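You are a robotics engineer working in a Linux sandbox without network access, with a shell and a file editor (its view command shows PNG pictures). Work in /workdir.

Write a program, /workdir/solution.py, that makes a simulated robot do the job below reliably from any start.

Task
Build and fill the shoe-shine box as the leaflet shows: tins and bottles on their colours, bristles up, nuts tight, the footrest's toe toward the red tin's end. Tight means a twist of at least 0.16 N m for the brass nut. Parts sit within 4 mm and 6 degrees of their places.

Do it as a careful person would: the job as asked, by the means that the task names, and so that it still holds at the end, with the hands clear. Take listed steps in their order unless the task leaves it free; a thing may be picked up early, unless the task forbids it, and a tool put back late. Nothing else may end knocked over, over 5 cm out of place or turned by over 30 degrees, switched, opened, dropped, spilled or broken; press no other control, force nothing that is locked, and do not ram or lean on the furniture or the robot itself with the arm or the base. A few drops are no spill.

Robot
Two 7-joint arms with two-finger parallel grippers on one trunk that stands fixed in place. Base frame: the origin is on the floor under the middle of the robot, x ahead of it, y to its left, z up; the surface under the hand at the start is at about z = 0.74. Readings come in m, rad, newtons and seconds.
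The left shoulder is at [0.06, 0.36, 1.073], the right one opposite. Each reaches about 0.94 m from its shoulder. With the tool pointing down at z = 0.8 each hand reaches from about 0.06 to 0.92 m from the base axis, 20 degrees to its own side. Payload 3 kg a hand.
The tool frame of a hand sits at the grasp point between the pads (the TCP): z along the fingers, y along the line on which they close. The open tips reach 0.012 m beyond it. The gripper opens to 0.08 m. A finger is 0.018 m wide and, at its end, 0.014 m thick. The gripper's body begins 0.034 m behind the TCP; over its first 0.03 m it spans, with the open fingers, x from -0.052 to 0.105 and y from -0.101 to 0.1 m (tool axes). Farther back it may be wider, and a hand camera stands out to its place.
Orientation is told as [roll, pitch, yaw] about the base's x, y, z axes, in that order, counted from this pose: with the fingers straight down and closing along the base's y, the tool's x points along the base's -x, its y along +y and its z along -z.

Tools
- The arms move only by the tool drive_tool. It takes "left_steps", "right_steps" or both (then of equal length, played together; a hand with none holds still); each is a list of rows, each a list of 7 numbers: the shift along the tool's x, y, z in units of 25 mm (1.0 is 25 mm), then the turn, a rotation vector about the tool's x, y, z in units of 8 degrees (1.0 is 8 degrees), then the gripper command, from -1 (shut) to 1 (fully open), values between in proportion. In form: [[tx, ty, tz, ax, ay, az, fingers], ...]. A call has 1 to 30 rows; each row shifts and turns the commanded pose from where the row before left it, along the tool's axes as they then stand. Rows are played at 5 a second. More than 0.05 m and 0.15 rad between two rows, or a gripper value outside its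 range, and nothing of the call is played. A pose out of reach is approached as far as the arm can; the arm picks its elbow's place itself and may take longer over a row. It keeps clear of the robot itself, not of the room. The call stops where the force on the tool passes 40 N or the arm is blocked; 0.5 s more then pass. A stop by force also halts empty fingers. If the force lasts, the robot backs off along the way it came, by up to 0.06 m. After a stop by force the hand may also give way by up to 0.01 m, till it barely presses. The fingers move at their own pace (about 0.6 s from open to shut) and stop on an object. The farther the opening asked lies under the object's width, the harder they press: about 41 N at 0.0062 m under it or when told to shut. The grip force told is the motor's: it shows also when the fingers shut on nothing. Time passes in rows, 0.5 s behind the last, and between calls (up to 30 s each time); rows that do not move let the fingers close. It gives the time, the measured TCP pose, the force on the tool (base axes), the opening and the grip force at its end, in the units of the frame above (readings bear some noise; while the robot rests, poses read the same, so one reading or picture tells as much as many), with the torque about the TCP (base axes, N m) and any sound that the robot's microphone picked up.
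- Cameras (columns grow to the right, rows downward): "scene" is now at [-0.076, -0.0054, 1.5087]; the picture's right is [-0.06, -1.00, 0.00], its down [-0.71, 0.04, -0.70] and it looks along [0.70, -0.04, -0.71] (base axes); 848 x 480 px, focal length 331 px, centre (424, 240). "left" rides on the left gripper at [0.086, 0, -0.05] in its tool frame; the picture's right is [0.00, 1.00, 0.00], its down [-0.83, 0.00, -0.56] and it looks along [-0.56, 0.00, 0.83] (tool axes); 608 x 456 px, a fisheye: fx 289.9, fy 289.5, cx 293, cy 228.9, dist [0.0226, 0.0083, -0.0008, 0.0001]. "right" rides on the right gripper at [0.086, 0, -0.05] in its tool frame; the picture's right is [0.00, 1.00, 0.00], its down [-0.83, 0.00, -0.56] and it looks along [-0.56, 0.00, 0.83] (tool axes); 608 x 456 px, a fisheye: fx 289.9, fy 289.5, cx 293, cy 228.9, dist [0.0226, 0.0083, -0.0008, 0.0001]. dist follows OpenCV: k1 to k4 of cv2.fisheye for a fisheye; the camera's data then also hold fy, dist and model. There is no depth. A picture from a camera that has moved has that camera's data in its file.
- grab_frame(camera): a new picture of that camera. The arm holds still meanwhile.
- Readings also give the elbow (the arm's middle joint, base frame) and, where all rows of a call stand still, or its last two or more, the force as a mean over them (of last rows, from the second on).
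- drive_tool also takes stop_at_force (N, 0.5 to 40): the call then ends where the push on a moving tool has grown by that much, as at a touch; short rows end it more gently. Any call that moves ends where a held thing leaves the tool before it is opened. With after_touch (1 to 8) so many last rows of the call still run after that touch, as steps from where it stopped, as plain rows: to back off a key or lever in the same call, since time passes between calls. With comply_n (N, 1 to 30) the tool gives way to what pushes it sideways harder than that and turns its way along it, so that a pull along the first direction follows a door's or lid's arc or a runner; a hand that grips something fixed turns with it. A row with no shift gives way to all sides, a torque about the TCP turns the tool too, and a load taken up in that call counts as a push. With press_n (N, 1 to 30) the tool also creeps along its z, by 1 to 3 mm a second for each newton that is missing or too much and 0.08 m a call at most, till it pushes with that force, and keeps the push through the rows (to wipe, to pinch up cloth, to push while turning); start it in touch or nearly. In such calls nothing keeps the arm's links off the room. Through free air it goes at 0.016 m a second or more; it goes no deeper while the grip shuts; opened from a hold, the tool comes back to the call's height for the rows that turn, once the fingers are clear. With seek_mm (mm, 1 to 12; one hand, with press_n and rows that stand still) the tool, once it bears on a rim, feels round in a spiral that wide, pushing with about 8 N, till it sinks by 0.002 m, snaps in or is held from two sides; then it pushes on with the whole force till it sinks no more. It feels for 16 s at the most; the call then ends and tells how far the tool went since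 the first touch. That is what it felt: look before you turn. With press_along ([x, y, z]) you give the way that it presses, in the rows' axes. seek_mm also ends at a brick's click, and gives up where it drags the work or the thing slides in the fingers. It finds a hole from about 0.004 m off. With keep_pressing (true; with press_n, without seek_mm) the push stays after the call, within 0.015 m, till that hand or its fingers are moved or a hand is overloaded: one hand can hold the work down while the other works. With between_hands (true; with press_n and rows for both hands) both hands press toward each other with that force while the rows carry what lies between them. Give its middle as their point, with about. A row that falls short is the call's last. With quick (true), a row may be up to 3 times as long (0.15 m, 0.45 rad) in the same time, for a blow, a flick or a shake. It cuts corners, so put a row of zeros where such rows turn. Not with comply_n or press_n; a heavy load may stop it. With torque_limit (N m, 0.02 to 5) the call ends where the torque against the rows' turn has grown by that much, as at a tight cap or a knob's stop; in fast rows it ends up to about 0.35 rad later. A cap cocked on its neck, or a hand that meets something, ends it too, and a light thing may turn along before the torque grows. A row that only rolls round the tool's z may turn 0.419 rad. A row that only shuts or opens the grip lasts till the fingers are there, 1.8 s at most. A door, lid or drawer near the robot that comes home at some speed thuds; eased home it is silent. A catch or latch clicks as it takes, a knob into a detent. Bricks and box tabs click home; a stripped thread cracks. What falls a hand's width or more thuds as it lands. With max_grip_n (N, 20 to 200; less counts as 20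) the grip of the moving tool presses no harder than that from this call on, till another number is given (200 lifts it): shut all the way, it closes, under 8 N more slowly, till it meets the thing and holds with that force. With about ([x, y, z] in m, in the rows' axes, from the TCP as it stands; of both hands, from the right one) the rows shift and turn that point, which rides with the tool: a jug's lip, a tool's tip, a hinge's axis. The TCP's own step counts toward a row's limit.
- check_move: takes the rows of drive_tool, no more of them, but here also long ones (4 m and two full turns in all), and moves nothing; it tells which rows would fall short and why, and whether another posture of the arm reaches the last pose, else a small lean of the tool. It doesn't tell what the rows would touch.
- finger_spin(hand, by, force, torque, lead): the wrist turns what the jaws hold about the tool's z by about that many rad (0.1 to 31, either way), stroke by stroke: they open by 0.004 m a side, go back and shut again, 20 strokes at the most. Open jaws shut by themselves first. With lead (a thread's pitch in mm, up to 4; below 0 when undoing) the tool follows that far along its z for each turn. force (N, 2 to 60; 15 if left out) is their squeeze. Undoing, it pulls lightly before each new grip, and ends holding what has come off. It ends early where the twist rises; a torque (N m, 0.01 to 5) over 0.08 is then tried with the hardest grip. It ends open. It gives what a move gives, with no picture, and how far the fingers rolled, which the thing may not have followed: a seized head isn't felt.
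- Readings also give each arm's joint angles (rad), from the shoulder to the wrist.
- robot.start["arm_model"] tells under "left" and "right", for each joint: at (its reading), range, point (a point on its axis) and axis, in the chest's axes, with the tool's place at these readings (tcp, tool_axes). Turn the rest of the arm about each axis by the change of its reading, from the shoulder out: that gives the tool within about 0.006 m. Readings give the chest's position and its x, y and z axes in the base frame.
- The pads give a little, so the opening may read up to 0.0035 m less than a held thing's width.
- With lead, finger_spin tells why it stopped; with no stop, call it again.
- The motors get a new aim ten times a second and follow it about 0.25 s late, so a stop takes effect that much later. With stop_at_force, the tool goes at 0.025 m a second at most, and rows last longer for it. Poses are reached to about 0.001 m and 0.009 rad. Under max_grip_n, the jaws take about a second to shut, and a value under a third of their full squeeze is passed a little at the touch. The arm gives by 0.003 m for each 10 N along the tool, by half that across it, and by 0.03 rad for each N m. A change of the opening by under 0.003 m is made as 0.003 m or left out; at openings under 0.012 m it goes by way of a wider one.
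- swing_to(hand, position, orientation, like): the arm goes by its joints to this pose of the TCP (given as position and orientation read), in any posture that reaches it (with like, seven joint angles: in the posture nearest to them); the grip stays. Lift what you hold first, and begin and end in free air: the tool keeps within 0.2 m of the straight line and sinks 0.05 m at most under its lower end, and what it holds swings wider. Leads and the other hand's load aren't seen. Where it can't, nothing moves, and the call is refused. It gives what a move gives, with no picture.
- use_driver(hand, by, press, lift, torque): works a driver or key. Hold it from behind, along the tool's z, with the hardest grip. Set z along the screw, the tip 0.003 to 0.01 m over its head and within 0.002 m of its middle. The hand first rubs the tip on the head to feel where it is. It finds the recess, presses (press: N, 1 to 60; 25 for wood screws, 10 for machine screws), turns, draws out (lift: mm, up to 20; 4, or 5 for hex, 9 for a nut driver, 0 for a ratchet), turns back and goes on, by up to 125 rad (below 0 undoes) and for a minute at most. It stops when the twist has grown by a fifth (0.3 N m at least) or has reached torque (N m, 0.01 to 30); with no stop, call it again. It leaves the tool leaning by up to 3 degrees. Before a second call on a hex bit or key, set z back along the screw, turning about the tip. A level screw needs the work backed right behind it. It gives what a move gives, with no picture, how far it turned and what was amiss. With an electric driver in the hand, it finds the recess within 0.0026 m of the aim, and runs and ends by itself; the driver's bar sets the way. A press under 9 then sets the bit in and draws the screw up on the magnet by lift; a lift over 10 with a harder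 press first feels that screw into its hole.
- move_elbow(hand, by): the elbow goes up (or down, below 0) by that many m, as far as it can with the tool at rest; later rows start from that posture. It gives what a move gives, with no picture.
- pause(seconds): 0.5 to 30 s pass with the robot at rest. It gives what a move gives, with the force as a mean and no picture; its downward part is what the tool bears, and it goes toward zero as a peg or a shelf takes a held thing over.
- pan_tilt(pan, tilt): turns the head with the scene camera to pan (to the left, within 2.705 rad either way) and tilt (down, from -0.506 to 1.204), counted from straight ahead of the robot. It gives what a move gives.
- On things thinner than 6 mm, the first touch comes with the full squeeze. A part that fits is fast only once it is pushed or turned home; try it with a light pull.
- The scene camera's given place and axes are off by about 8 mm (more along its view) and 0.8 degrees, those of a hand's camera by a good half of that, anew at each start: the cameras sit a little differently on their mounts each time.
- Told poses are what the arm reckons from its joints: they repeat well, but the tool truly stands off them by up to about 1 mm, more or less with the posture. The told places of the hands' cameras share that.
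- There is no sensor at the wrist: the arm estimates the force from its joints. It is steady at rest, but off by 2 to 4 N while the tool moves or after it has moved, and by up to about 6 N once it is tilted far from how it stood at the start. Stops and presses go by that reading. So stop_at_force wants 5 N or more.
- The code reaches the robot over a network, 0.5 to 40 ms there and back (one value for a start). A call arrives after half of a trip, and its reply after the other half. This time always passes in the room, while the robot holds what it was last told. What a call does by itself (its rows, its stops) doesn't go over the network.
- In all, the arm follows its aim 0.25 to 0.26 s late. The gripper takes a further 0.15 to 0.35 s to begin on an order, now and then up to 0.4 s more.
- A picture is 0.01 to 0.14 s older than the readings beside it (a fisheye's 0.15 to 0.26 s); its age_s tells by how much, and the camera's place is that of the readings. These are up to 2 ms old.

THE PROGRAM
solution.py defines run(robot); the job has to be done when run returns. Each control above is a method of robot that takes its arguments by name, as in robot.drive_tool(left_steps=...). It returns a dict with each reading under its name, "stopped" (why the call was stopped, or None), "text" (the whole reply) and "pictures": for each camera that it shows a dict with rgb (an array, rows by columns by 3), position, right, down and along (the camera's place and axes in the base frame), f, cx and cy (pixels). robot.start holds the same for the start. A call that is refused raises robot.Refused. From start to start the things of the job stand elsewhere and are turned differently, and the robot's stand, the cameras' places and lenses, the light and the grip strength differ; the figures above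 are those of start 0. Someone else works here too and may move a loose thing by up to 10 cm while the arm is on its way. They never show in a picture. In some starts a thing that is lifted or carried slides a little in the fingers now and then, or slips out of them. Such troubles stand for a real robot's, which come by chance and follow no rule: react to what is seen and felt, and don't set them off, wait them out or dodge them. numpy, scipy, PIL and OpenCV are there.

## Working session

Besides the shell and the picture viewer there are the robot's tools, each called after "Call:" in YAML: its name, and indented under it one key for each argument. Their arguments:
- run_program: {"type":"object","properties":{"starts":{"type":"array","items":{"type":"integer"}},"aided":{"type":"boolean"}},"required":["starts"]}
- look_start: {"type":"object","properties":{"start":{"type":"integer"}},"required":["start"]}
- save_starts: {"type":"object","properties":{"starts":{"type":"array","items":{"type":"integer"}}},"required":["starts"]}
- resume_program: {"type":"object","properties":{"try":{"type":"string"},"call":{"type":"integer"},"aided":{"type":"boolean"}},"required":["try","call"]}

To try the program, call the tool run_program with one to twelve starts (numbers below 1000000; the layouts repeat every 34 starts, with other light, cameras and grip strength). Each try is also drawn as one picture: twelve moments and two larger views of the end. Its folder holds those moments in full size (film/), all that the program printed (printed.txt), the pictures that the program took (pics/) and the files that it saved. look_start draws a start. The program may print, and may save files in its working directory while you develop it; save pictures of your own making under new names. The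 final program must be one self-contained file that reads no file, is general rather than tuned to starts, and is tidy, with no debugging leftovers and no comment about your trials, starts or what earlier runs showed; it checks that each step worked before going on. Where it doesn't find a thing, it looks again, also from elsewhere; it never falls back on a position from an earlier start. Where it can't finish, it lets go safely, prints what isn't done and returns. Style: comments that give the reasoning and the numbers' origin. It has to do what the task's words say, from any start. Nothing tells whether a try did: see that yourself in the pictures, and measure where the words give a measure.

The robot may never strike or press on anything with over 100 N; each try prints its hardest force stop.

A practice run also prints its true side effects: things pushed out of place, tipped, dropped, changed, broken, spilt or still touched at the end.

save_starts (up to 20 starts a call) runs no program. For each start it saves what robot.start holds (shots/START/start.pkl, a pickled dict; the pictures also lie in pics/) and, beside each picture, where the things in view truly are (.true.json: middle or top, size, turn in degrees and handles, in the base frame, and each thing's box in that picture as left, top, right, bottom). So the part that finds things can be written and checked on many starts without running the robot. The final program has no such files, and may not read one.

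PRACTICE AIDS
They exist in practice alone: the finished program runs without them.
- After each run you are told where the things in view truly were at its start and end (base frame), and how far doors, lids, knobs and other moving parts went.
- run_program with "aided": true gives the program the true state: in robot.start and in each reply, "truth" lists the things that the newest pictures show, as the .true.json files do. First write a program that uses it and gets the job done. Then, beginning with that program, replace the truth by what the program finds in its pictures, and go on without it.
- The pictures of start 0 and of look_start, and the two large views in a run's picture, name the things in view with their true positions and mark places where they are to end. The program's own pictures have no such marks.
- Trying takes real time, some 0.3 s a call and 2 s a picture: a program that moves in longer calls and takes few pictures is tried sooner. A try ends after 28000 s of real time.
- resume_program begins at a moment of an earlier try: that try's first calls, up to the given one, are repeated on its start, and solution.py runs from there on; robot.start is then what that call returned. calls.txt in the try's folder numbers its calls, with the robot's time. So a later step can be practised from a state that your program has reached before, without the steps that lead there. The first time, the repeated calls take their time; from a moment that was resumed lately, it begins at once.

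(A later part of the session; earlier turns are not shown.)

```bash
cd /workdir/dev; cat src/30_vision.py src/35_base.py src/40_world.py
```

```text
# ---------------------------------------------------------------------------
# Pictures, and fitting shapes to their edges
# ---------------------------------------------------------------------------


class View:
    """One picture with its camera. mount is the correction of the camera's told place."""

    def __init__(self, picture, mount, in_front=()):
        self.rgb = picture['rgb'].astype(np.float32)
        self.told = frame(picture['position'])
        axes = np.stack([picture['right'], picture['down'], picture['along']], 1)
        self.told[:3, :3] = Rotation.from_matrix(axes).as_matrix()
        self.mount, self.in_front = mount, list(in_front)
        self.focal = np.array([picture['f'], picture.get('fy', picture['f'])])
        self.middle = np.array([picture['cx'], picture['cy']])
        self.fisheye = picture.get('dist')
        self.smooth = cv2.GaussianBlur(self.rgb, (0, 0), 0.7)
        self.slopes = [cv2.Sobel(self.smooth, cv2.CV_32F, *axis, scale=1 / 8) for axis in ((1, 0), (0, 1))]

    @property
    def pose(self):
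        return self.told @ self.mount

    def pixels(self, local):
        """Pixels of points given in the camera's axes."""
        if self.fisheye is None:
            return local[..., :2] / np.maximum(local[..., 2:], 1e-6) * self.focal + self.middle
        radius = np.hypot(local[..., 0], local[..., 1]) + 1e-12
        angle = np.arctan2(radius, local[..., 2])
        k, square = self.fisheye, angle * angle
        bent = angle * (1 + square * (k[0] + square * (k[1] + square * (k[2] + square * k[3]))))
        return local[..., :2] * (bent / radius)[..., None] * self.focal + self.middle

    def project(self, points):
        return self.pixels(carry(inverse(self.pose), points))

    def shows(self, pixels):
        """The fisheye's picture is black beyond 1.1 focal lengths from its middle."""
        rows, columns = self.rgb.shape[:2]
        inside = (pixels >= 3).all(-1) & (pixels[..., 0] < columns - 4) & (pixels[..., 1] < rows - 4)
        if self.fisheye is not None:
            inside &= np.linalg.norm((pixels - self.middle) / self.focal, axis=-1) < 1.07
        return inside

    def clear(self, points, others=()):
        """Which points are in the picture and hidden neither by a hand nor by one of the others."""
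        clear = self.shows(self.project(points))
        for (shape, pose), grow in [(o, 2.5 * MM) for o in self.in_front] + [(o, 0.0) for o in others]:
            back = inverse(pose)
            eye, local = carry(back, self.pose[:3, 3]), carry(back, points[clear])
            clear[clear] = ~shape.hides(local + 1.5 * MM * unit(eye - local), eye, grow)
        return clear

    def edges_across(self, pixels, normals, reach):
        """The four clearest edges on a line across each pixel: how far off (px), how clear (0 to 1)."""
        steps = np.arange(-reach - 1, reach + 1.01, 0.5)
        line = pixels[:, None] + normals[:, None] * steps[:, None]
        du, dv = (sample(slope, line) for slope in self.slopes)
        nu, nv = normals[:, None, :1], normals[:, None, 1:]
        across = np.linalg.norm(du * nu + dv * nv, axis=2)
        along = np.linalg.norm(dv * nu - du * nv, axis=2)
        before, here, after = across[:, :-2], across[:, 1:-1], across[:, 2:]
        peak = (here > before) & (here >= after)
        offsets = steps[1:-1] + 0.25 * (after - before) / np.where(peak, 2 * here - before - after, 1) * peak
        # An edge counts by its contrast, so that one in the shade counts too. The grain reaches
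        # about 2 grey levels per px; an edge that runs at a slant to the outline is another one.
        brightness = np.linalg.norm(sample(self.smooth, line[:, 1:-1]), axis=2)
        contrast = np.maximum(here - 1.5 * along[:, 1:-1] - 1.5, 0) * peak / (brightness + 40)
        best = np.argsort(-contrast, axis=1)[:, :4]
        contrast = np.take_along_axis(contrast, best, 1)
        return np.take_along_axis(offsets, best, 1), contrast / (contrast + 0.04)


def sample(image, pixels):
    """Bilinear samples at a 2-D array of pixels."""
    return cv2.remap(image, pixels.astype(np.float32), None, cv2.INTER_LINEAR, borderMode=cv2.BORDER_REPLICATE)


class Sighting:
    """The outline that a shape at a pose should show in a view, and the edges found near it."""

    def __init__(self, view, shape, pose, others, reach):
        self.view = view
        local = inverse(view.pose) @ pose
        points, directions, silhouette = shape.outline(inverse(local)[:3, 3])
        pixels = view.pixels(carry(local, points))
        ahead = view.pixels(carry(local, points + 0.5 * MM * directions)) - pixels
        # An edge point stands for as much of the outline as it covers in the picture, 4 px at most.
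        length = np.linalg.norm(ahead, axis=1) * EDGE_STEP / (0.5 * MM)
        keep = view.clear(carry(pose, points), others) & (length > 0.7)
        self.points, self.pixels, self.silhouette = points[keep], pixels[keep], silhouette[keep]
        self.normals = unit(ahead[keep])[:, ::-1] * (1, -1)
        self.weights = np.minimum(length[keep] / 4, 1)
        self.offsets, self.clarity = np.zeros((2, 0, 4))
        if keep.any():
            self.offsets, self.clarity = view.edges_across(self.pixels, self.normals, reach)

    def moved(self, local):
        """How far (px) each point lies across the outline with the shape at this pose before the camera."""
        return np.sum((self.view.pixels(carry(local, self.points)) - self.pixels) * self.normals, 1)


def fit(seen, spreads, blur=4.0, others=()):
    """Finds the numbers x for which shapes match the edges in their views.

    seen lists (view, shape, place): place(x) is the shape's pose for that view. spreads tells how
    far each number may be from 0. Every outline point is drawn to the edges near it by their
    clarity and nearness; "near" shrinks from blur to 0.7 px, so stray edges drop out.
    Returns x, its standard errors, and the share of the outline that lies on edges.
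    """
    spreads = np.asarray(spreads, float)
    backs = [inverse(view.pose) for view, _, _ in seen]
    x = np.zeros(len(spreads))
    stages = max(2, int(np.ceil(np.log2(blur / 0.7))) + 1)
    for near in np.geomspace(blur, 0.7, stages):
        sightings = [Sighting(view, shape, place(x * spreads), others, round(2.5 * near + 1)) for view, shape, place in seen]

        def moved(x):
            return np.concatenate([s.moved(back @ place(x * spreads)) for s, back, (_, _, place) in zip(sightings, backs, seen)])

        offsets = np.vstack([s.offsets for s in sightings])
        clarity = np.vstack([s.clarity for s in sightings])
        weights = np.concatenate([s.weights for s in sightings])
        if weights.sum() < 8:
            return np.zeros(len(x)), spreads, 0.0
        slopes = np.stack([moved(x + 0.01 * step) / 0.01 for step in np.eye(len(x))], 1)
        change = np.zeros(len(x))
        for _ in range(12):
            misses = offsets - (slopes @ change)[:, None]
            pull = clarity * np.exp(-0.5 * (misses / near) ** 2)
            pull *= (weights / (pull.sum(1) + 0.25))[:, None]
            # Neighbouring points share their errors, so about four of them count as one measurement.
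            firmness = pull.sum(1) / (4 * near ** 2)
            normal = slopes.T @ (slopes * firmness[:, None]) + np.eye(len(x))
            change = np.linalg.solve(normal, slopes.T @ (pull * offsets).sum(1) / (4 * near ** 2) - x)
        x = x + change
    misses = offsets - (slopes @ change)[:, None]
    support = np.average((clarity * np.exp(-0.5 * misses ** 2)).max(1), weights=weights)
    return x * spreads, np.sqrt(np.diag(np.linalg.inv(normal))) * spreads, support
# ---------------------------------------------------------------------------
# Finding the base, and with it the true places of the cameras
# ---------------------------------------------------------------------------


def level_grid(pose, x_range, y_range, cell):
    """Points on the x-y plane of a pose: rows run along x, columns along y."""
    x, y = np.meshgrid(np.arange(*x_range, cell), np.arange(*y_range, cell), indexing='ij')
    return carry(pose, np.stack([x, y, np.zeros_like(x)], -1))


def tints(rgb):
    """Brightness and two colour differences as logarithms, so that a colour cast only shifts them."""
    r, g, b = np.moveaxis(np.log(rgb + 15.0), -1, 0)
    return np.stack([g, 2 * (r - g), 2 * (g - b)], -1).astype(np.float32)


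def match_base(view, guess, reach, yaws, cell):
    """Slides a drawing of the empty base over the view, flattened onto the guessed plane.

    Returns the correlation and the pose at the best match.
    """
    half = np.array([110, 160]) * MM
    plan = level_grid(np.eye(4), (-half[0], half[0]), (-half[1], half[1]), cell)
    drawing = np.tile(np.array(PALETTE['beech'], float), plan.shape[:2] + (1,))
    for solid in BASE.solids:
        if solid.colour:
            drawing[solid.depth(plan + UP * solid.corners[:, 2].max()) > -1e-6] = PALETTE[solid.colour]
    best = (-1.0, guess)
    for yaw in yaws:
        plane = guess @ turn(z=yaw)
        grid = level_grid(plane, *[(-h - reach, h + reach) for h in half], cell)
        flat = tints(sample(view.smooth, view.project(grid)))
        clear = view.clear(grid.reshape(-1, 3)).reshape(grid.shape[:2])
        flat[~clear] = flat[clear].mean(0) if clear.any() else 0
        _, score, _, (column, row) = cv2.minMaxLoc(cv2.matchTemplate(flat, tints(drawing), cv2.TM_CCOEFF_NORMED))
        best = max(best, (score, plane @ shift(row * cell - reach, column * cell - reach)), key=lambda found: found[0])
    return best


def calibrate(views, guess):
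    """Finds the base's pose and corrects the camera's mount, from views at several turns of one hand.

    An error of the mount turns with the hand while the base stays, which tells the two apart.
    Returns the pose and the share of the base's outline that lies on edges.
    """
    mount = views[0].mount
    spreads = np.r_[[20 * MM] * 3, 0.3 * DEG, 0.3 * DEG, 5 * DEG, [5 * MM] * 3, [0.5 * DEG] * 3]

    def placer(view, base):
        # Moving the camera by a step looks like moving the base by the opposite step.
        camera = view.pose
        return lambda x: camera @ inverse(frame(x[6:9], x[9:12])) @ inverse(camera) @ nudged(base, x[:3], x[3:6])

    # First each view by itself, then the numbers that put the discs where most views showed them.
    marks = np.array([[x * MM, y * MM, 0] for x, y in SEATS.values()])
    alone = []
    for view in views:
        score, rough = match_base(view, guess, 50 * MM, np.array([-4, 0, 4]) * DEG, 2 * MM)
        x, _, support = fit([(view, BASE, lambda x: nudged(rough, x[:3], x[3:]))], [5 * MM] * 3 + [1 * DEG] * 3)
        if support > 0.25:
            alone.append((view, placer(view, guess), view.project(carry(nudged(rough, x[:3], x[3:]), marks))))
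    if len(alone) < 3:
        return guess, 0.0
    x = spreads * least_squares(
        lambda x: np.concatenate([x] + [(view.project(carry(place(x * spreads), marks)) - pixels).ravel()
                                        for view, place, pixels in alone]), np.zeros(12), loss='soft_l1').x
    base = nudged(guess, x[:3], x[3:6])
    mount[:] = mount @ frame(x[6:9], x[9:12])
    x, _, support = fit([(view, BASE, placer(view, base)) for view in views], spreads / 3, blur=1.5)
    mount[:] = mount @ frame(x[6:9], x[9:12])
    return nudged(base, x[:3], x[3:6]), support
# ---------------------------------------------------------------------------
# What stands where
# ---------------------------------------------------------------------------

BOARD_Z, TABLE_Z = -14 * MM, -26 * MM   # the work board that the kit lies on, and the table
WORK_BOARD = Shape(block(-205, 134, -440, 440, -26, -14, 'beech'))
LEAFLET = Shape(Solid(oblong(0, 186, -210, 210), oblong(145, 148, -210, 210), 0, 265, 'white'))

# The racks are part of the work board. Each is given by the pose of the part that stands in it.
ALONG_Y = turn(z=90 * DEG)
RACKS = [(kind, shift(x * MM, y * MM, z * MM) @ ALONG_Y) for kind, x, y, z in (
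    ('divider', -165, 300, -14), ('side board', -115, 300, -14), ('side board', -65, 300, -14),
    ('end board', 5, 255, -14), ('end board', 90, 355, -14), ('bridge', -160, 0, -4))]
SOCKETS = shift(0, -340 * MM, 0) @ turn(z=-90 * DEG)
FITTINGS = Shape(
    *[block(x - 10, x + 10, y + end * reach - 7, y + end * reach + 7, -14, 2) for end in (-1, 1) for x, y, reach in
      ((-165, 300, 97), (-115, 300, 97), (-65, 300, 97), (5, 255, 50), (90, 355, 50))],
    *[block(-186, -134, end * 80 - 5, end * 80 + 5, -14, 4) for end in (-1, 1)],
    *[rod(8.5, -14, 0, None, 0, y) for y in (-310, -370)],
    *[rod(4, -14, -2, None, -165, y) for y in (-345, -400)])
BIN = Shape(block(20, 260, 470, 660, -26, 110))


def ground(points):
    """The height of the base, the work board or the table under each point."""
    x, y = points[..., 0], points[..., 1]
    on_base = (abs(x) < BASE.high[0]) & (abs(y) < BASE.high[1])
    on_board = (x > WORK_BOARD.low[0]) & (x < WORK_BOARD.high[0]) & (abs(y) < WORK_BOARD.high[1])
    return np.where(on_base, 0.0, np.where(on_board, BOARD_Z, TABLE_Z))


class Thing:
    def __init__(self, kind, pose=None, shape=None):
        self.kind, self.pose = kind, pose
        self.shape = shape or SHAPES[kind]
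        self.placed = False

    @property
    def centre(self):
        return carry(self.pose, self.shape.centre)


class Obstacles:
    """Points on everything that stands above the ground, for keeping the hands clear."""

    def __init__(self, things):
        points = np.vstack([carry(t.pose, t.shape.points) for t in things if t.pose is not None] +
                           [WORK_BOARD.edges[:, :3]])
        # The flat tops of base and board are left to ground(), which is exact and quicker.
        flat = (abs(points[:, 2] - ground(points)) < MM) & (abs(ground(points + 6 * MM) - ground(points - 6 * MM)) < MM)
        self.points = points[~flat & (points[:, 2] > TABLE_Z)].astype(np.float32)

    def clearance(self, pose, blocks, enough=12 * MM):
        """The least distance, up to enough, between these blocks at a pose and anything else."""
        corners = carry(pose, blocks[:, CORNERS])
        least = min(enough, (corners[..., 2] - ground(corners)).min())
        low, high = corners.min((0, 1)) - enough, corners.max((0, 1)) + enough
        near = self.points[self.points[:, 2] > low[2]]
        near = near[((near > low) & (near < high)).all(1)]
        return min(least, block_distance(carry(inverse(pose), near), blocks))


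CORNERS = np.array([(x, y, z) for x in (0, 1) for y in (2, 3) for z in (4, 5)])


def block_distance(points, blocks):
    if len(points) == 0:
        return np.inf
    outside = [np.maximum(blocks[:, 2 * k, None] - points[:, k], points[:, k] - blocks[:, 2 * k + 1, None]) for k in range(3)]
    return np.maximum(np.maximum(outside[0], outside[1]), outside[2]).min()


def padded_hand(opening):
    """The hand's blocks in metres. Parts far from the fingers stray more when the hand is a little turned."""
    pads = np.array([0.5] * 6 + [3, 3, 4, 4, 8, 12])
    return (hand_blocks(opening) + pads[:, None] * (-1, 1, -1, 1, -1, 1)) * MM


def bounding_block(shape):
    return np.stack([shape.low, shape.high], 1).reshape(1, 6)
```

```bash
cd /workdir/dev; cat src/50_arm.py src/60_plan.py x2.py
```

```text
# ---------------------------------------------------------------------------
# The arms. Outside this class every pose is in the box's axes. Each arm has
# its own pose of the box, which takes up that arm's errors of about 1 mm.
# ---------------------------------------------------------------------------

DOWN = np.diag([-1.0, 1.0, -1.0, 1.0])   # the tool at orientation [0, 0, 0]
FULL_OPENING = 80 * MM
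STRETCH = 0.713      # shoulder to wrist; the straight arm has 0.719 m
TWIST = 148 * DEG    # the last joint goes 164 degrees either way from its middle


class Trouble(Exception):
    """A step did not go as planned. The job looks again and tries anew."""


class Arm:
    def __init__(self, robot, side):
        self.robot, self.side, self.sign = robot, side, 1 if side == 'left' else -1
        self.reading = robot.start
        self.box = np.eye(4)
        self.mount = np.eye(4)
        self.told_aim = self.told
        self.opening = FULL_OPENING

    def read(self, name):
        return self.reading[f'{self.side}_{name}']

    @property
    def told(self):
        return frame(self.read('position'), Rotation.from_euler('xyz', self.read('orientation')).as_rotvec()) @ DOWN

    @property
    def pose(self):
        return inverse(self.box) @ self.told

    @property
    def aim(self):
        return inverse(self.box) @ self.told_aim

    @property
    def gap(self):
        return self.read('finger_gap')

    @property
    def shoulder(self):
        return carry(inverse(self.box), (0.06, 0.36 * self.sign, 1.073))

    def posture(self, poses):
        """For tool poses: the distance from shoulder to wrist, and the turn of the last joint.

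        By the arm's model the wrist lies 0.207 m behind the TCP and 0.088 m beside the tool's axis,
        on the shoulder's side. The turn is 0 with the camera toward the shoulder; the joint's range
        has its middle at 45 degrees toward the other arm.
        """
        x, z = poses[..., :3, 0], poses[..., :3, 2]
        out = poses[..., :3, 3] - 0.207 * z - self.shoulder
        along = np.sum(out * z, -1)
        side = out - along[..., None] * z
        twist = np.arctan2(np.sum(np.cross(side, x) * z, -1), -np.sum(side * x, -1))
        middle = -45 * DEG * self.sign
        return np.hypot(along, np.linalg.norm(side, axis=-1) - 0.088), middle + wrapped(twist - middle)

    def effort(self, poses):
        """How awkward tool poses are for this arm; infinite where it cannot take them."""
        stretch, twist = self.posture(poses)
        off_middle = abs(twist + 45 * DEG * self.sign)
        lean = np.arccos(np.clip(-poses[..., 2, 2], -1, 1))
        effort = (np.maximum(stretch - 0.67, 0) / 0.03) ** 2 + (off_middle / (150 * DEG)) ** 4 + (lean / (50 * DEG)) ** 2
        return np.where((stretch < STRETCH) & (off_middle < TWIST) & (lean < 62 * DEG), effort, np.inf)

    def within_reach(self, pose):
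        """The pose, drawn toward the shoulder as far as needed."""
        for _ in range(4):
            excess = self.posture(pose)[0] - STRETCH
            if excess > 0:
                pose = frame(unit((self.shoulder - pose[:3, 3]) * (1, 1, 0)) * (excess + 0.2 * MM)) @ pose
        return pose

    def row(self, a, b):
        step = inverse(a) @ b
        fingers = np.clip(2 * self.opening / FULL_OPENING - 1, -1, 1)
        return [float(v) for v in (*step[:3, 3] / (25 * MM), *rotation_vector(step) / (8 * DEG), fingers)]

    def call(self, tool, **arguments):
        self.reading = getattr(self.robot, tool)(**arguments)
        return self.reading

    def drive(self, poses, step=35 * MM, swing=7.5 * DEG, **options):
        """Goes through the poses in rows no longer than step and swing. Returns why it stopped, or None."""
        path = [self.told_aim]
        for goal in poses:
            goal = self.box @ goal
            distance, angle = apart(path[-1], goal)
            count = max(1, int(np.ceil(max(distance / step, angle / swing) - 1e-6)))
            path += [between(path[-1], goal, (k + 1) / count) for k in range(count)]
        rows = [self.row(a, b) for a, b in zip(path, path[1:])]
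        for part in np.array_split(np.arange(len(rows)), int(np.ceil(len(rows) / 30))):
            stopped = self.call('drive_tool', **{f'{self.side}_steps': [rows[k] for k in part]}, **options)['stopped']
            # The robot counts rows on from its own aim, not from where the tool stands. That aim is
            # the path's end as long as the arm followed; otherwise the tool's place is the best guess.
            self.told_aim = path[part[-1] + 1]
            distance, angle = apart(self.told, self.told_aim)
            if stopped or distance > 5 * MM or angle > 2 * DEG:
                self.told_aim = self.told
            if stopped:
                return stopped
        return None

    def move(self, poses, **speed):
        """A move through free air, which has to arrive."""
        stopped = self.drive(poses, **speed)
        if stopped:
            raise Trouble(f'the {self.side} arm was stopped: {stopped}')

    def settle(self, goal, within=0.35 * MM):
        """Brings the tool to a pose more exactly than a plain move does.

        The arm leaves out changes under about 1 mm or half a degree, so it is led off by 3 mm and
        1.5 degrees and comes back in one row, until it lands well.
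        """
        for attempt in range(7):
            self.told_aim = between(self.told_aim, self.told, 1 / (1 + attempt) if attempt < 2 else 0.35)
            self.move([nudged(goal, [3 * MM] * 3, [1.5 * DEG] * 3)] * 3 + [goal])
            miss = self.pose @ inverse(goal)
            if (np.linalg.norm(self.pose[:2, 3] - goal[:2, 3]) < within
                    and np.linalg.norm(rotation_vector(miss)) < within / 0.1):
                break

    def grip(self, opening):
        self.opening = float(np.clip(opening, 0, FULL_OPENING))
        self.drive([self.aim] * 2)

    def look(self):
        # The picture is up to 0.26 s older than the readings, so the arm has to have stood for that long.
        self.call('pause', seconds=0.5)
        picture = self.robot.grab_frame(camera=self.side)['pictures'][self.side]
        view = View(picture, self.mount, [(hand_shape(self.gap), self.pose)])
        view.told = inverse(self.box) @ view.told
        return view
# ---------------------------------------------------------------------------
# Planning: which hand takes a thing, how, and by which way
# ---------------------------------------------------------------------------

SPARE = 5 * MM        # room on either side of a thing between the open fingers
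RELEASE = 3 * MM      # the same when letting go, where the thing lies between them for sure
STAND_OFF = 55 * MM   # from this far back the hand's camera has the thing in the middle of its picture


class Grasp:
    """The tool's pose in a thing's axes. The fingers close along closing, and come along approach turned by lean about it."""

    def __init__(self, point, closing, approach, lean, width, cost):
        y = np.array(closing, float)
        z = carry(frame(turn=y * lean * DEG), approach)
        self.pose = frame(np.array(point) * MM)
        self.pose[:3, :3] = np.stack([np.cross(y, z), y, z], 1)
        self.width, self.cost = width * MM, cost


def grasps_of(kind):
    """All the ways to hold a part. The cost prefers a square hold near its middle."""
    across, inward = (0, 1, 0), (0, 0, -1)
    slight, any_lean = range(-40, 41, 10), range(-150, 151, 10)
    if 'tin' in kind:
        ways = [((0, 0, z), lean, 51.5, (z - 19) / 6 + (lean / 25) ** 2) for z in (19, 21, 23) for lean in slight]
    elif 'bottle' in kind:
        ways = [((0, 0, z), lean, width, cost + min((lean / 45) ** 2, 1.5)) for lean in any_lean
                for z, width, cost in ((69, 21.6, 0.2), (47, 27.6, 0), (33, 27.6, 0), (14, 27.6, 0.5))]
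    elif kind == 'dauber':
        ways = [((0, 0, z), lean, 15.3, cost + min((lean / 45) ** 2, 1.5)) for lean in any_lean
                for z, cost in ((50, 0.2), (42, 0), (31, 0.1))]
    elif kind == 'brush':
        ways = [((0, 0, z), lean, 27.5, (z - 15) / 4 + (lean / 25) ** 2) for z in (15, 17, 19, 21) for lean in slight]
    elif kind == 'nut':
        ways = [((0, 0, z), lean, 26, (z - 15) / 4 + (lean / 20) ** 2) for z in (15, 17) for lean in slight]
    elif kind == 'bridge':
        ways = [((x, 0, z), lean, 36, (x / 40) ** 2 + (lean / 25) ** 2 + (z - 13) / 8)
                for x in (-40, -20, 0, 20, 40) for z in (13, 17.5, 20) for lean in slight]
    elif kind == 'footrest':
        ways = [((x, 0, 21), lean, 49 + 0.15 * x, (x / 20) ** 2 + (lean / 25) ** 2) for x in (-15, 0, 10) for lean in slight]
    else:
        length, thickness, height = 2 * SHAPES[kind].solids[0].corners.max(0) / MM * (1, 1, 0.5)
        ways = [((x, 0, height - depth), lean, thickness, (x / 70) ** 2 + (lean / 25) ** 2 + (4 - depth) / 10)
                for x in np.arange(-105, 106, 15) if abs(x) < length / 2 - 9 for depth in (-2, 4) for lean in slight]
    grasps = [Grasp(point, across, inward, lean, width, cost) for point, lean, width, cost in ways]
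    if kind == 'footrest':
        # It has no symmetry that would turn the hand round. Tipped over, only its heel bar can be had.
        grasps += [Grasp(point, (0, -1, 0), inward, lean, width, cost) for point, lean, width, cost in ways]
        grasps += [Grasp((-33, y, z), (side, 0, 0), inward, lean, 4.5, 3 + (lean / 40) ** 2 + (z - 38) / 2 + abs(y) / 20)
                   for side in (-1, 1) for lean in slight for y in (-10, 0, 10) for z in (38.5, 40, 41.5)]
    points = SHAPES[kind].points
    return [g for g in grasps if block_distance(carry(inverse(g.pose), points), padded_hand(g.width + 2 * SPARE)) > 0]


def symmetries_of(kind):
    """The turns about its own z that leave a part as it is."""
    step = 360 if kind == 'footrest' else 15 if is_round(kind) else 180
    return np.array([turn(z=angle * DEG) for angle in range(0, 360, step)])


def is_round(kind):
    return kind.split()[-1] in ('tin', 'bottle', 'dauber', 'nut')


GRASPS = {kind: grasps_of(kind) for kind in SHAPES}
SYMMETRIES = {kind: symmetries_of(kind) for kind in SHAPES}


class Leg:
    """One carry: an arm takes a thing with a grasp and sets it down at a goal.

    start and goal are the thing's poses, each turned by the symmetry that suits the arm.
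    """

    def __init__(self, cost, arm, grasp, start, goal):
        self.cost, self.arm, self.grasp, self.start, self.goal = cost, arm, grasp, start, goal


def best_station(arm, obstacles, grasp, poses, efforts, spare):
    """Of a thing's like poses, the one at which the hand has it easiest: (cost, pose)."""
    best = (np.inf, None)
    hand = padded_hand(grasp.width + 2 * spare)
    for k in np.argsort(efforts):
        if efforts[k] >= best[0]:
            break
        room = np.inf
        for back in (0, 12 * MM, 30 * MM, STAND_OFF):
            room = min(room, obstacles.clearance(poses[k] @ grasp.pose @ shift(z=-back), hand, 6 * MM))
            if room < 0.4 * MM:
                break
        else:
            best = min(best, (efforts[k] + (1 - room / (6 * MM)) ** 2, poses[k]), key=lambda found: found[0])
    return best


def plan_leg(arms, obstacles, kind, start, goal, rise, allowed=lambda arm, grasp: True, limit=np.inf):
    """The cheapest way to carry a thing from start to goal, where it comes down from rise above. None if there is none."""
    starts, goals = start @ SYMMETRIES[kind], goal @ SYMMETRIES[kind]
    options = []
    for arm in arms:
        for grasp in GRASPS[kind]:
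            if allowed(arm, grasp):
                taking = np.maximum(arm.effort(starts @ grasp.pose), arm.effort(shift(z=30 * MM) @ starts @ grasp.pose))
                setting = np.maximum(arm.effort(goals @ grasp.pose), arm.effort(shift(z=rise) @ goals @ grasp.pose))
                options.append((grasp.cost + taking.min() + setting.min(), arm, grasp, taking, setting))
    best = None
    for least, arm, grasp, taking, setting in sorted(options, key=lambda option: option[0]):
        if least >= limit:
            break
        set_cost, set_pose = best_station(arm, obstacles, grasp, goals, setting, RELEASE)
        if grasp.cost + taking.min() + set_cost < limit:
            take_cost, take_pose = best_station(arm, obstacles, grasp, starts, taking, SPARE)
            if grasp.cost + take_cost + set_cost < limit:
                best = Leg(grasp.cost + take_cost + set_cost, arm, grasp, take_pose, set_pose)
                limit = best.cost
    return best


def lean_and_yaw(arm, pose):
    """A tool pose as a lean from straight down (rotation vector) after a yaw, counted the way the wrist gets there."""
    axis = np.cross(-UP, pose[:3, 2])
    lean = unit(axis) * np.arctan2(np.linalg.norm(axis), -pose[2, 2])
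    yaw = heading((frame(turn=-lean) @ pose @ DOWN)[:2, 0])
    expected = arm.posture(pose)[1] + heading(pose[:3, 3] - arm.shoulder)
    return lean, expected + wrapped(yaw - expected)


def route(arm, obstacles, start, goal, opening, load=None):
    """Poses that lead up from start, across at the lowest height that keeps 12 mm from everything, and down to goal.

    load is the shape and the pose in the tool's axes of what the hand holds.
    """
    (lean_a, yaw_a), (lean_b, yaw_b) = lean_and_yaw(arm, start), lean_and_yaw(arm, goal)
    count = int(max(np.linalg.norm(goal[:2, 3] - start[:2, 3]) / (20 * MM),
                    (abs(yaw_b - yaw_a) + np.linalg.norm(lean_b - lean_a)) / (7 * DEG))) + 2
    level = [frame(start[:3, 3] + share * (goal[:3, 3] - start[:3, 3]), lean_a + share * (lean_b - lean_a))
             @ turn(z=yaw_a + share * (yaw_b - yaw_a)) @ DOWN for share in np.linspace(0, 1, count)]
    hand = padded_hand(opening)

    def free(pose):
        return obstacles.clearance(pose, hand) >= 8 * MM and (
            load is None or obstacles.clearance(pose @ load[1], bounding_block(load[0])) >= 12 * MM)

    for height in np.arange(min(start[2, 3], goal[2, 3]), 0.42, 15 * MM):
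        across = [arm.within_reach(shift(z=max(0, height - pose[2, 3])) @ pose) for pose in level]
        if all(free(pose) for pose in across):
            # The arm follows a quarter of a second late; a row at rest keeps it from cutting a corner.
            return [across[0]] + across + [across[-1], goal]
    raise Trouble('no free way for the hand')
import pickle,time
np.set_printoptions(suppress=True,precision=2,linewidth=200)
NAMES={'small black polish tin':'black tin','small brown polish tin':'brown tin','small red polish tin':'red tin','white lotion bottle':'white bottle','blue lotion bottle':'blue bottle','round dauber':'dauber','buffing brush':'brush','bridge board':'bridge','cast footrest':'footrest','brass nut':'nut','pale divider':'divider','side board':'side board','end board':'end board'}
def log(*a):
    with open('log.txt','a') as f: print(*a,file=f)
def down(p,yaw=0,pitch=0): return shift(*np.array(p)*MM)@turn(z=yaw*DEG)@turn(y=pitch*DEG)@DOWN
def st(a,tag,goal=None):
    r=a.reading; P=a.pose
    log(tag,'t=%.1f'%r['time'],*(('p',P[:3,3]*1000) if goal is None else ('err',(P[:3,3]-goal[:3,3])*1000,rotation_vector(P@inverse(goal))/DEG)),'F',a.read('wrist_force'),'gap',a.gap,a.read('grasp_force'),(r['stopped'] or '')[:100])
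N=[0]
class Job:
    def __init__(s,robot):
        s.robot=robot; s.arms=[Arm(robot,h) for h in ('right','left')]
        for a in s.arms: a.drive([down((420,420*a.sign,1080))])
        robot.pause(seconds=.5); r=robot.grab_frame(camera='scene')
        sc,G=match_base(View(r['pictures']['scene'],np.eye(4)),shift(.7,-.05,.766),0.25,np.arange(-20,21,5)*DEG,4*MM)
        for a in s.arms:
            a.box=G; v=G[:2,3]-[0.06,0.36*a.sign]; az=heading(v)/DEG; u=np.r_[unit(v),0]; vs=[]
            a.drive([down(-120*u+[0,0,260],az)])
            for dy,pitch,back,up in [(0,-10,0.14,0.17),(75,10,0.09,0.2),(0,22,0.10,0.2),(-75,10,0.09,0.2)]:
                back=max(back,np.linalg.norm(v)-(0.66 if pitch>15 else 0.74)); a.drive([down((-back*u+[0,0,up])*1000,az+dy,pitch)]); vs.append(a.look())
            B,sup=calibrate(vs,np.eye(4)); a.box=a.home=G@B; log(a.side,a.box[:3,3]*1000,sup)
            a.park=inverse(a.box)@down((420,420*a.sign,1080)); a.drive([a.park])
        c=[t for t in r['truth'] if t['name']=='bridge board'][0]['centre']; s.B=B=shift(c[0]+.16,c[1],.766)
        s.fixed=[Thing('base',np.eye(4),BASE),Thing('f',np.eye(4),FITTINGS),Thing('bin',np.eye(4),BIN),Thing('leaflet',shift(.165,0,-.026),LEAFLET)]
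        s.things=[]
        for t in r['truth']:
            k=NAMES[t['name']]; s.things.append(Thing(k,inverse(B)@frame(t['centre'],(0,0,t['yaw']*DEG))@frame(-SHAPES[k].centre))); s.things[-1].odd=t['tilt']>0
    def obst(s,th=None): return Obstacles(s.fixed+[t for t in s.things if t is not th])
    def others(s,*th): return [(t.shape,t.pose) for t in s.things+s.fixed[:1] if t not in th]
    def look(s,a,name,held=None,H=None):
        a.box=a.home; a.call('pause',seconds=.5); r=s.robot.grab_frame(camera=a.side); s.truth=r['truth']
        v=View(r['pictures'][a.side],a.mount,[(hand_shape(a.gap),a.pose)]); v.told=inverse(a.box)@v.told
        if held: held.pose=a.pose@H
        c=np.clip(a.pose[:3,3],BASE.low,BASE.high)
        x,e,sup=fit([(v,BASE,lambda x:nudged(np.eye(4),x[:3],x[3:],c))],[MM]*3+[.15*DEG]*3,1.4,s.others(s.fixed[0]))
        X=nudged(np.eye(4),x[:3],x[3:],c); a.box=a.box@X; v.told=inverse(X)@v.told; v.in_front=[(hand_shape(a.gap),a.pose)]
        log('  reg',x[:3]*1000,x[3:]/DEG,'%.2f'%sup)
        N[0]+=1; pickle.dump(dict(view=v.__dict__|dict(in_front=[],smooth=None,slopes=None,rgb=v.rgb.astype(np.uint8)),tool=a.pose,gap=a.gap,things=[(t.kind,t.pose) for t in s.things],H=H),open(f'v_{N[0]:03d}_{name}.pkl','wb'))
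        return v
    def cmp(s,th,tag):
        c=[carry(inverse(s.B),t['centre']) for t in s.truth if NAMES[t['name']]==th.kind]
        if c: log('  ',tag,'est-true',min([(th.centre-q)*1000 for q in c],key=np.linalg.norm))
    def put(s,kind,goal,mouth,press=10):
        best=None
        for th in [w for w in s.things if w.kind==kind and not w.placed]:
            L=None if th.odd else plan_leg(s.arms,s.obst(th),kind,th.pose,goal(),mouth+.012,(lambda a,g:g.pose[2,2]<-.999) if kind=='nut' else (lambda a,g:True))
            if L and (best is None or L.cost<best[1].cost): best=(th,L)
        if not best: log(kind,'NO PLAN'); return
        th,L=best; a=L.arm; G=L.grasp.pose; S=th.shape; nm=kind.replace(' ','')
        log('==',kind,a.side,'%.1f'%L.cost,G[:3,3]*1000,'lean %.0f'%(np.arccos(-G[2,2])/DEG))
        for o in s.arms:
            if o is not a and apart(o.pose,o.park)[0]>.02: o.move(route(o,s.obst(),o.aim,o.park,o.opening))
        a.opening=L.grasp.width+2*SPARE; T=L.start
        a.move(route(a,s.obst(),a.aim,T@G@shift(z=-STAND_OFF),a.opening))
        v=s.look(a,nm+'_pre')
        x,e,sup=fit([(v,S,lambda x:nudged(T,x[:3],x[3:]))],[3*MM,3*MM,1*MM,.005,.005,1e-4 if is_round(kind) else .02],others=s.others(th)); th.pose=T=nudged(T,x[:3],x[3:]); log('  fit',x*1000,'%.2f'%sup); s.cmp(th,'pre')
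        a.settle(T@G@shift(z=-.035),.8*MM)
        a.drive([T@G],step=4*MM,stop_at_force=8); st(a,'  at',T@G)
        a.grip(0); st(a,'  shut',T@G)
        D=inverse(a.pose)@T@G; H=frame(D[:3,3]*(1,0,1),rotation_vector(D)*(0,1,0))@inverse(G)
        a.move([shift(z=.03)@a.aim],step=8*MM)
        sym=inverse(goal())@L.goal; W=goal()@sym@inverse(H)
        a.move(route(a,s.obst(th),a.aim,shift(z=mouth+.012)@W,a.gap,(S,H)),step=25*MM); st(a,'  over',shift(z=mouth+.012)@W)
        v=s.look(a,nm+'_hover',th,H); P=a.pose
        x,e,sup=fit([(v,S,lambda x:P@frame(x[:3],x[3:])@H)],[3*MM,.5*MM,3*MM,.5*DEG,3*DEG,(2 if kind=='footrest' else .5)*DEG],others=s.others(th)); H=frame(x[:3],x[3:])@H
        log('  inhand',x[:3]*1000,x[3:]/DEG,'sd',e[:3]*1000,e[3:]/DEG,'%.2f'%sup); th.pose=P@H; s.cmp(th,'hover')
        for ref in s.things:
            if ref.placed and ((ref.kind=='end board' and kind in('bridge','nut')) or (ref.kind=='bridge' and kind=='footrest')):
                R=ref.pose; x,e,sup=fit([(v,ref.shape,lambda x:nudged(R,x[:3],x[3:]))],[.5*MM]*3+[.2*DEG]*3,2,others=s.others(ref)); ref.pose=nudged(R,x[:3],x[3:]); log('  ref',ref.kind,x[:3]*1000,x[3:]/DEG,'%.2f'%sup)
        W=goal()@sym@inverse(H)
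        a.settle(shift(z=mouth+.005)@W); st(a,'  settled',shift(z=mouth+.005)@W)
        dn=[float(q) for q in -a.pose[2,:3]]
        if kind=='nut':
            why=a.drive([shift(z=-.008)@a.aim],step=1*MM,stop_at_force=5); st(a,'  touch',W)
            for k in range(3):
                a.call('finger_spin',hand=a.side,by=31,lead=1.0,torque=.25,force=20); st(a,'  spin',W); log(a.reading['text'][:700].split('left_position')[0]); log({k:v for k,v in a.reading.items() if not k.startswith(('left_','right_','chest','truth','pictures','text','head'))})
                a.told_aim=a.told
                s.look(a,nm+'_spun'); s.cmp(th,'spun')
            a.opening=a.gap
        else:
            why=a.drive([shift(z=-min(.011,mouth+.004))@a.aim],step=1.5*MM,stop_at_force=6); st(a,'  touch',W)
            if why or a.read('wrist_force')[2]>5:
                s.look(a,nm+'_stuck',th,H)
                a.drive([a.aim]*5,press_n=press,seek_mm=3,press_along=dn); a.told_aim=a.told; st(a,'  seek',W); log({k:v for k,v in a.reading.items() if not k.startswith(('left_','right_','chest','truth','pictures','text','head'))})
            a.drive([shift(z=W[2,3]-a.aim[2,3]-.0025)@a.aim],step=2.5*MM,stop_at_force=12); st(a,'  down',W)
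        th.pose=a.pose@H if kind!='nut' else goal()
        a.grip(L.grasp.width+2*RELEASE)
        a.move([a.aim@shift(z=-.025)],step=8*MM); a.move([a.aim@shift(z=-.035)])
        v=s.look(a,nm+'_done'); T=th.pose
        x,e,sup=fit([(v,S,lambda x:nudged(T,x[:3],x[3:]))],[1*MM]*3+[.5*DEG]*3,3,others=s.others(th)); th.pose=nudged(T,x[:3],x[3:]); th.placed=True
        log('  done',(th.pose[:3,3]-goal()[:3,3])*1000,rotation_vector(th.pose@inverse(goal()@sym))/DEG,'%.2f'%sup); s.cmp(th,'done')
def run(robot):
    j=Job(robot)
    for k in ('red tin','brown tin','black tin','brush','dauber','blue bottle','white bottle'): j.put(k,lambda:shift(*np.array(SEATS[k])*MM)@ALONG_Y,.007)
    j.put('divider',lambda:ALONG_Y,.016)
    for x in (.076,-.076): j.put('side board',lambda:shift(x)@ALONG_Y,.042)
    for y in (-.128,.128): j.put('end board',lambda:shift(0,y),.042)
    def stud(sg): return carry([t for t in j.things if t.kind=='end board' and t.pose[1,3]*sg>0][0].pose,(0,0,.138))
    j.put('bridge',lambda:frame((stud(1)+stud(-1))/2*(1,1,0)+(0,0,.11),(0,0,heading(stud(1)-stud(-1)))),.028)
    for sg in (-1,1): j.put('nut',lambda:frame(stud(sg)*(1,1,0)+(0,0,.124)),.014)
    def br():
        T=[t for t in j.things if t.kind=='bridge'][0].pose
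        return frame(T[:3,3]*(1,1,0)+(0,0,.124),(0,0,heading(T[:3,0]*-np.sign(T[1,0]))))
    j.put('footrest',br,.012)
    for a in j.arms: a.move(route(a,j.obst(),a.aim,a.park,a.opening))
```

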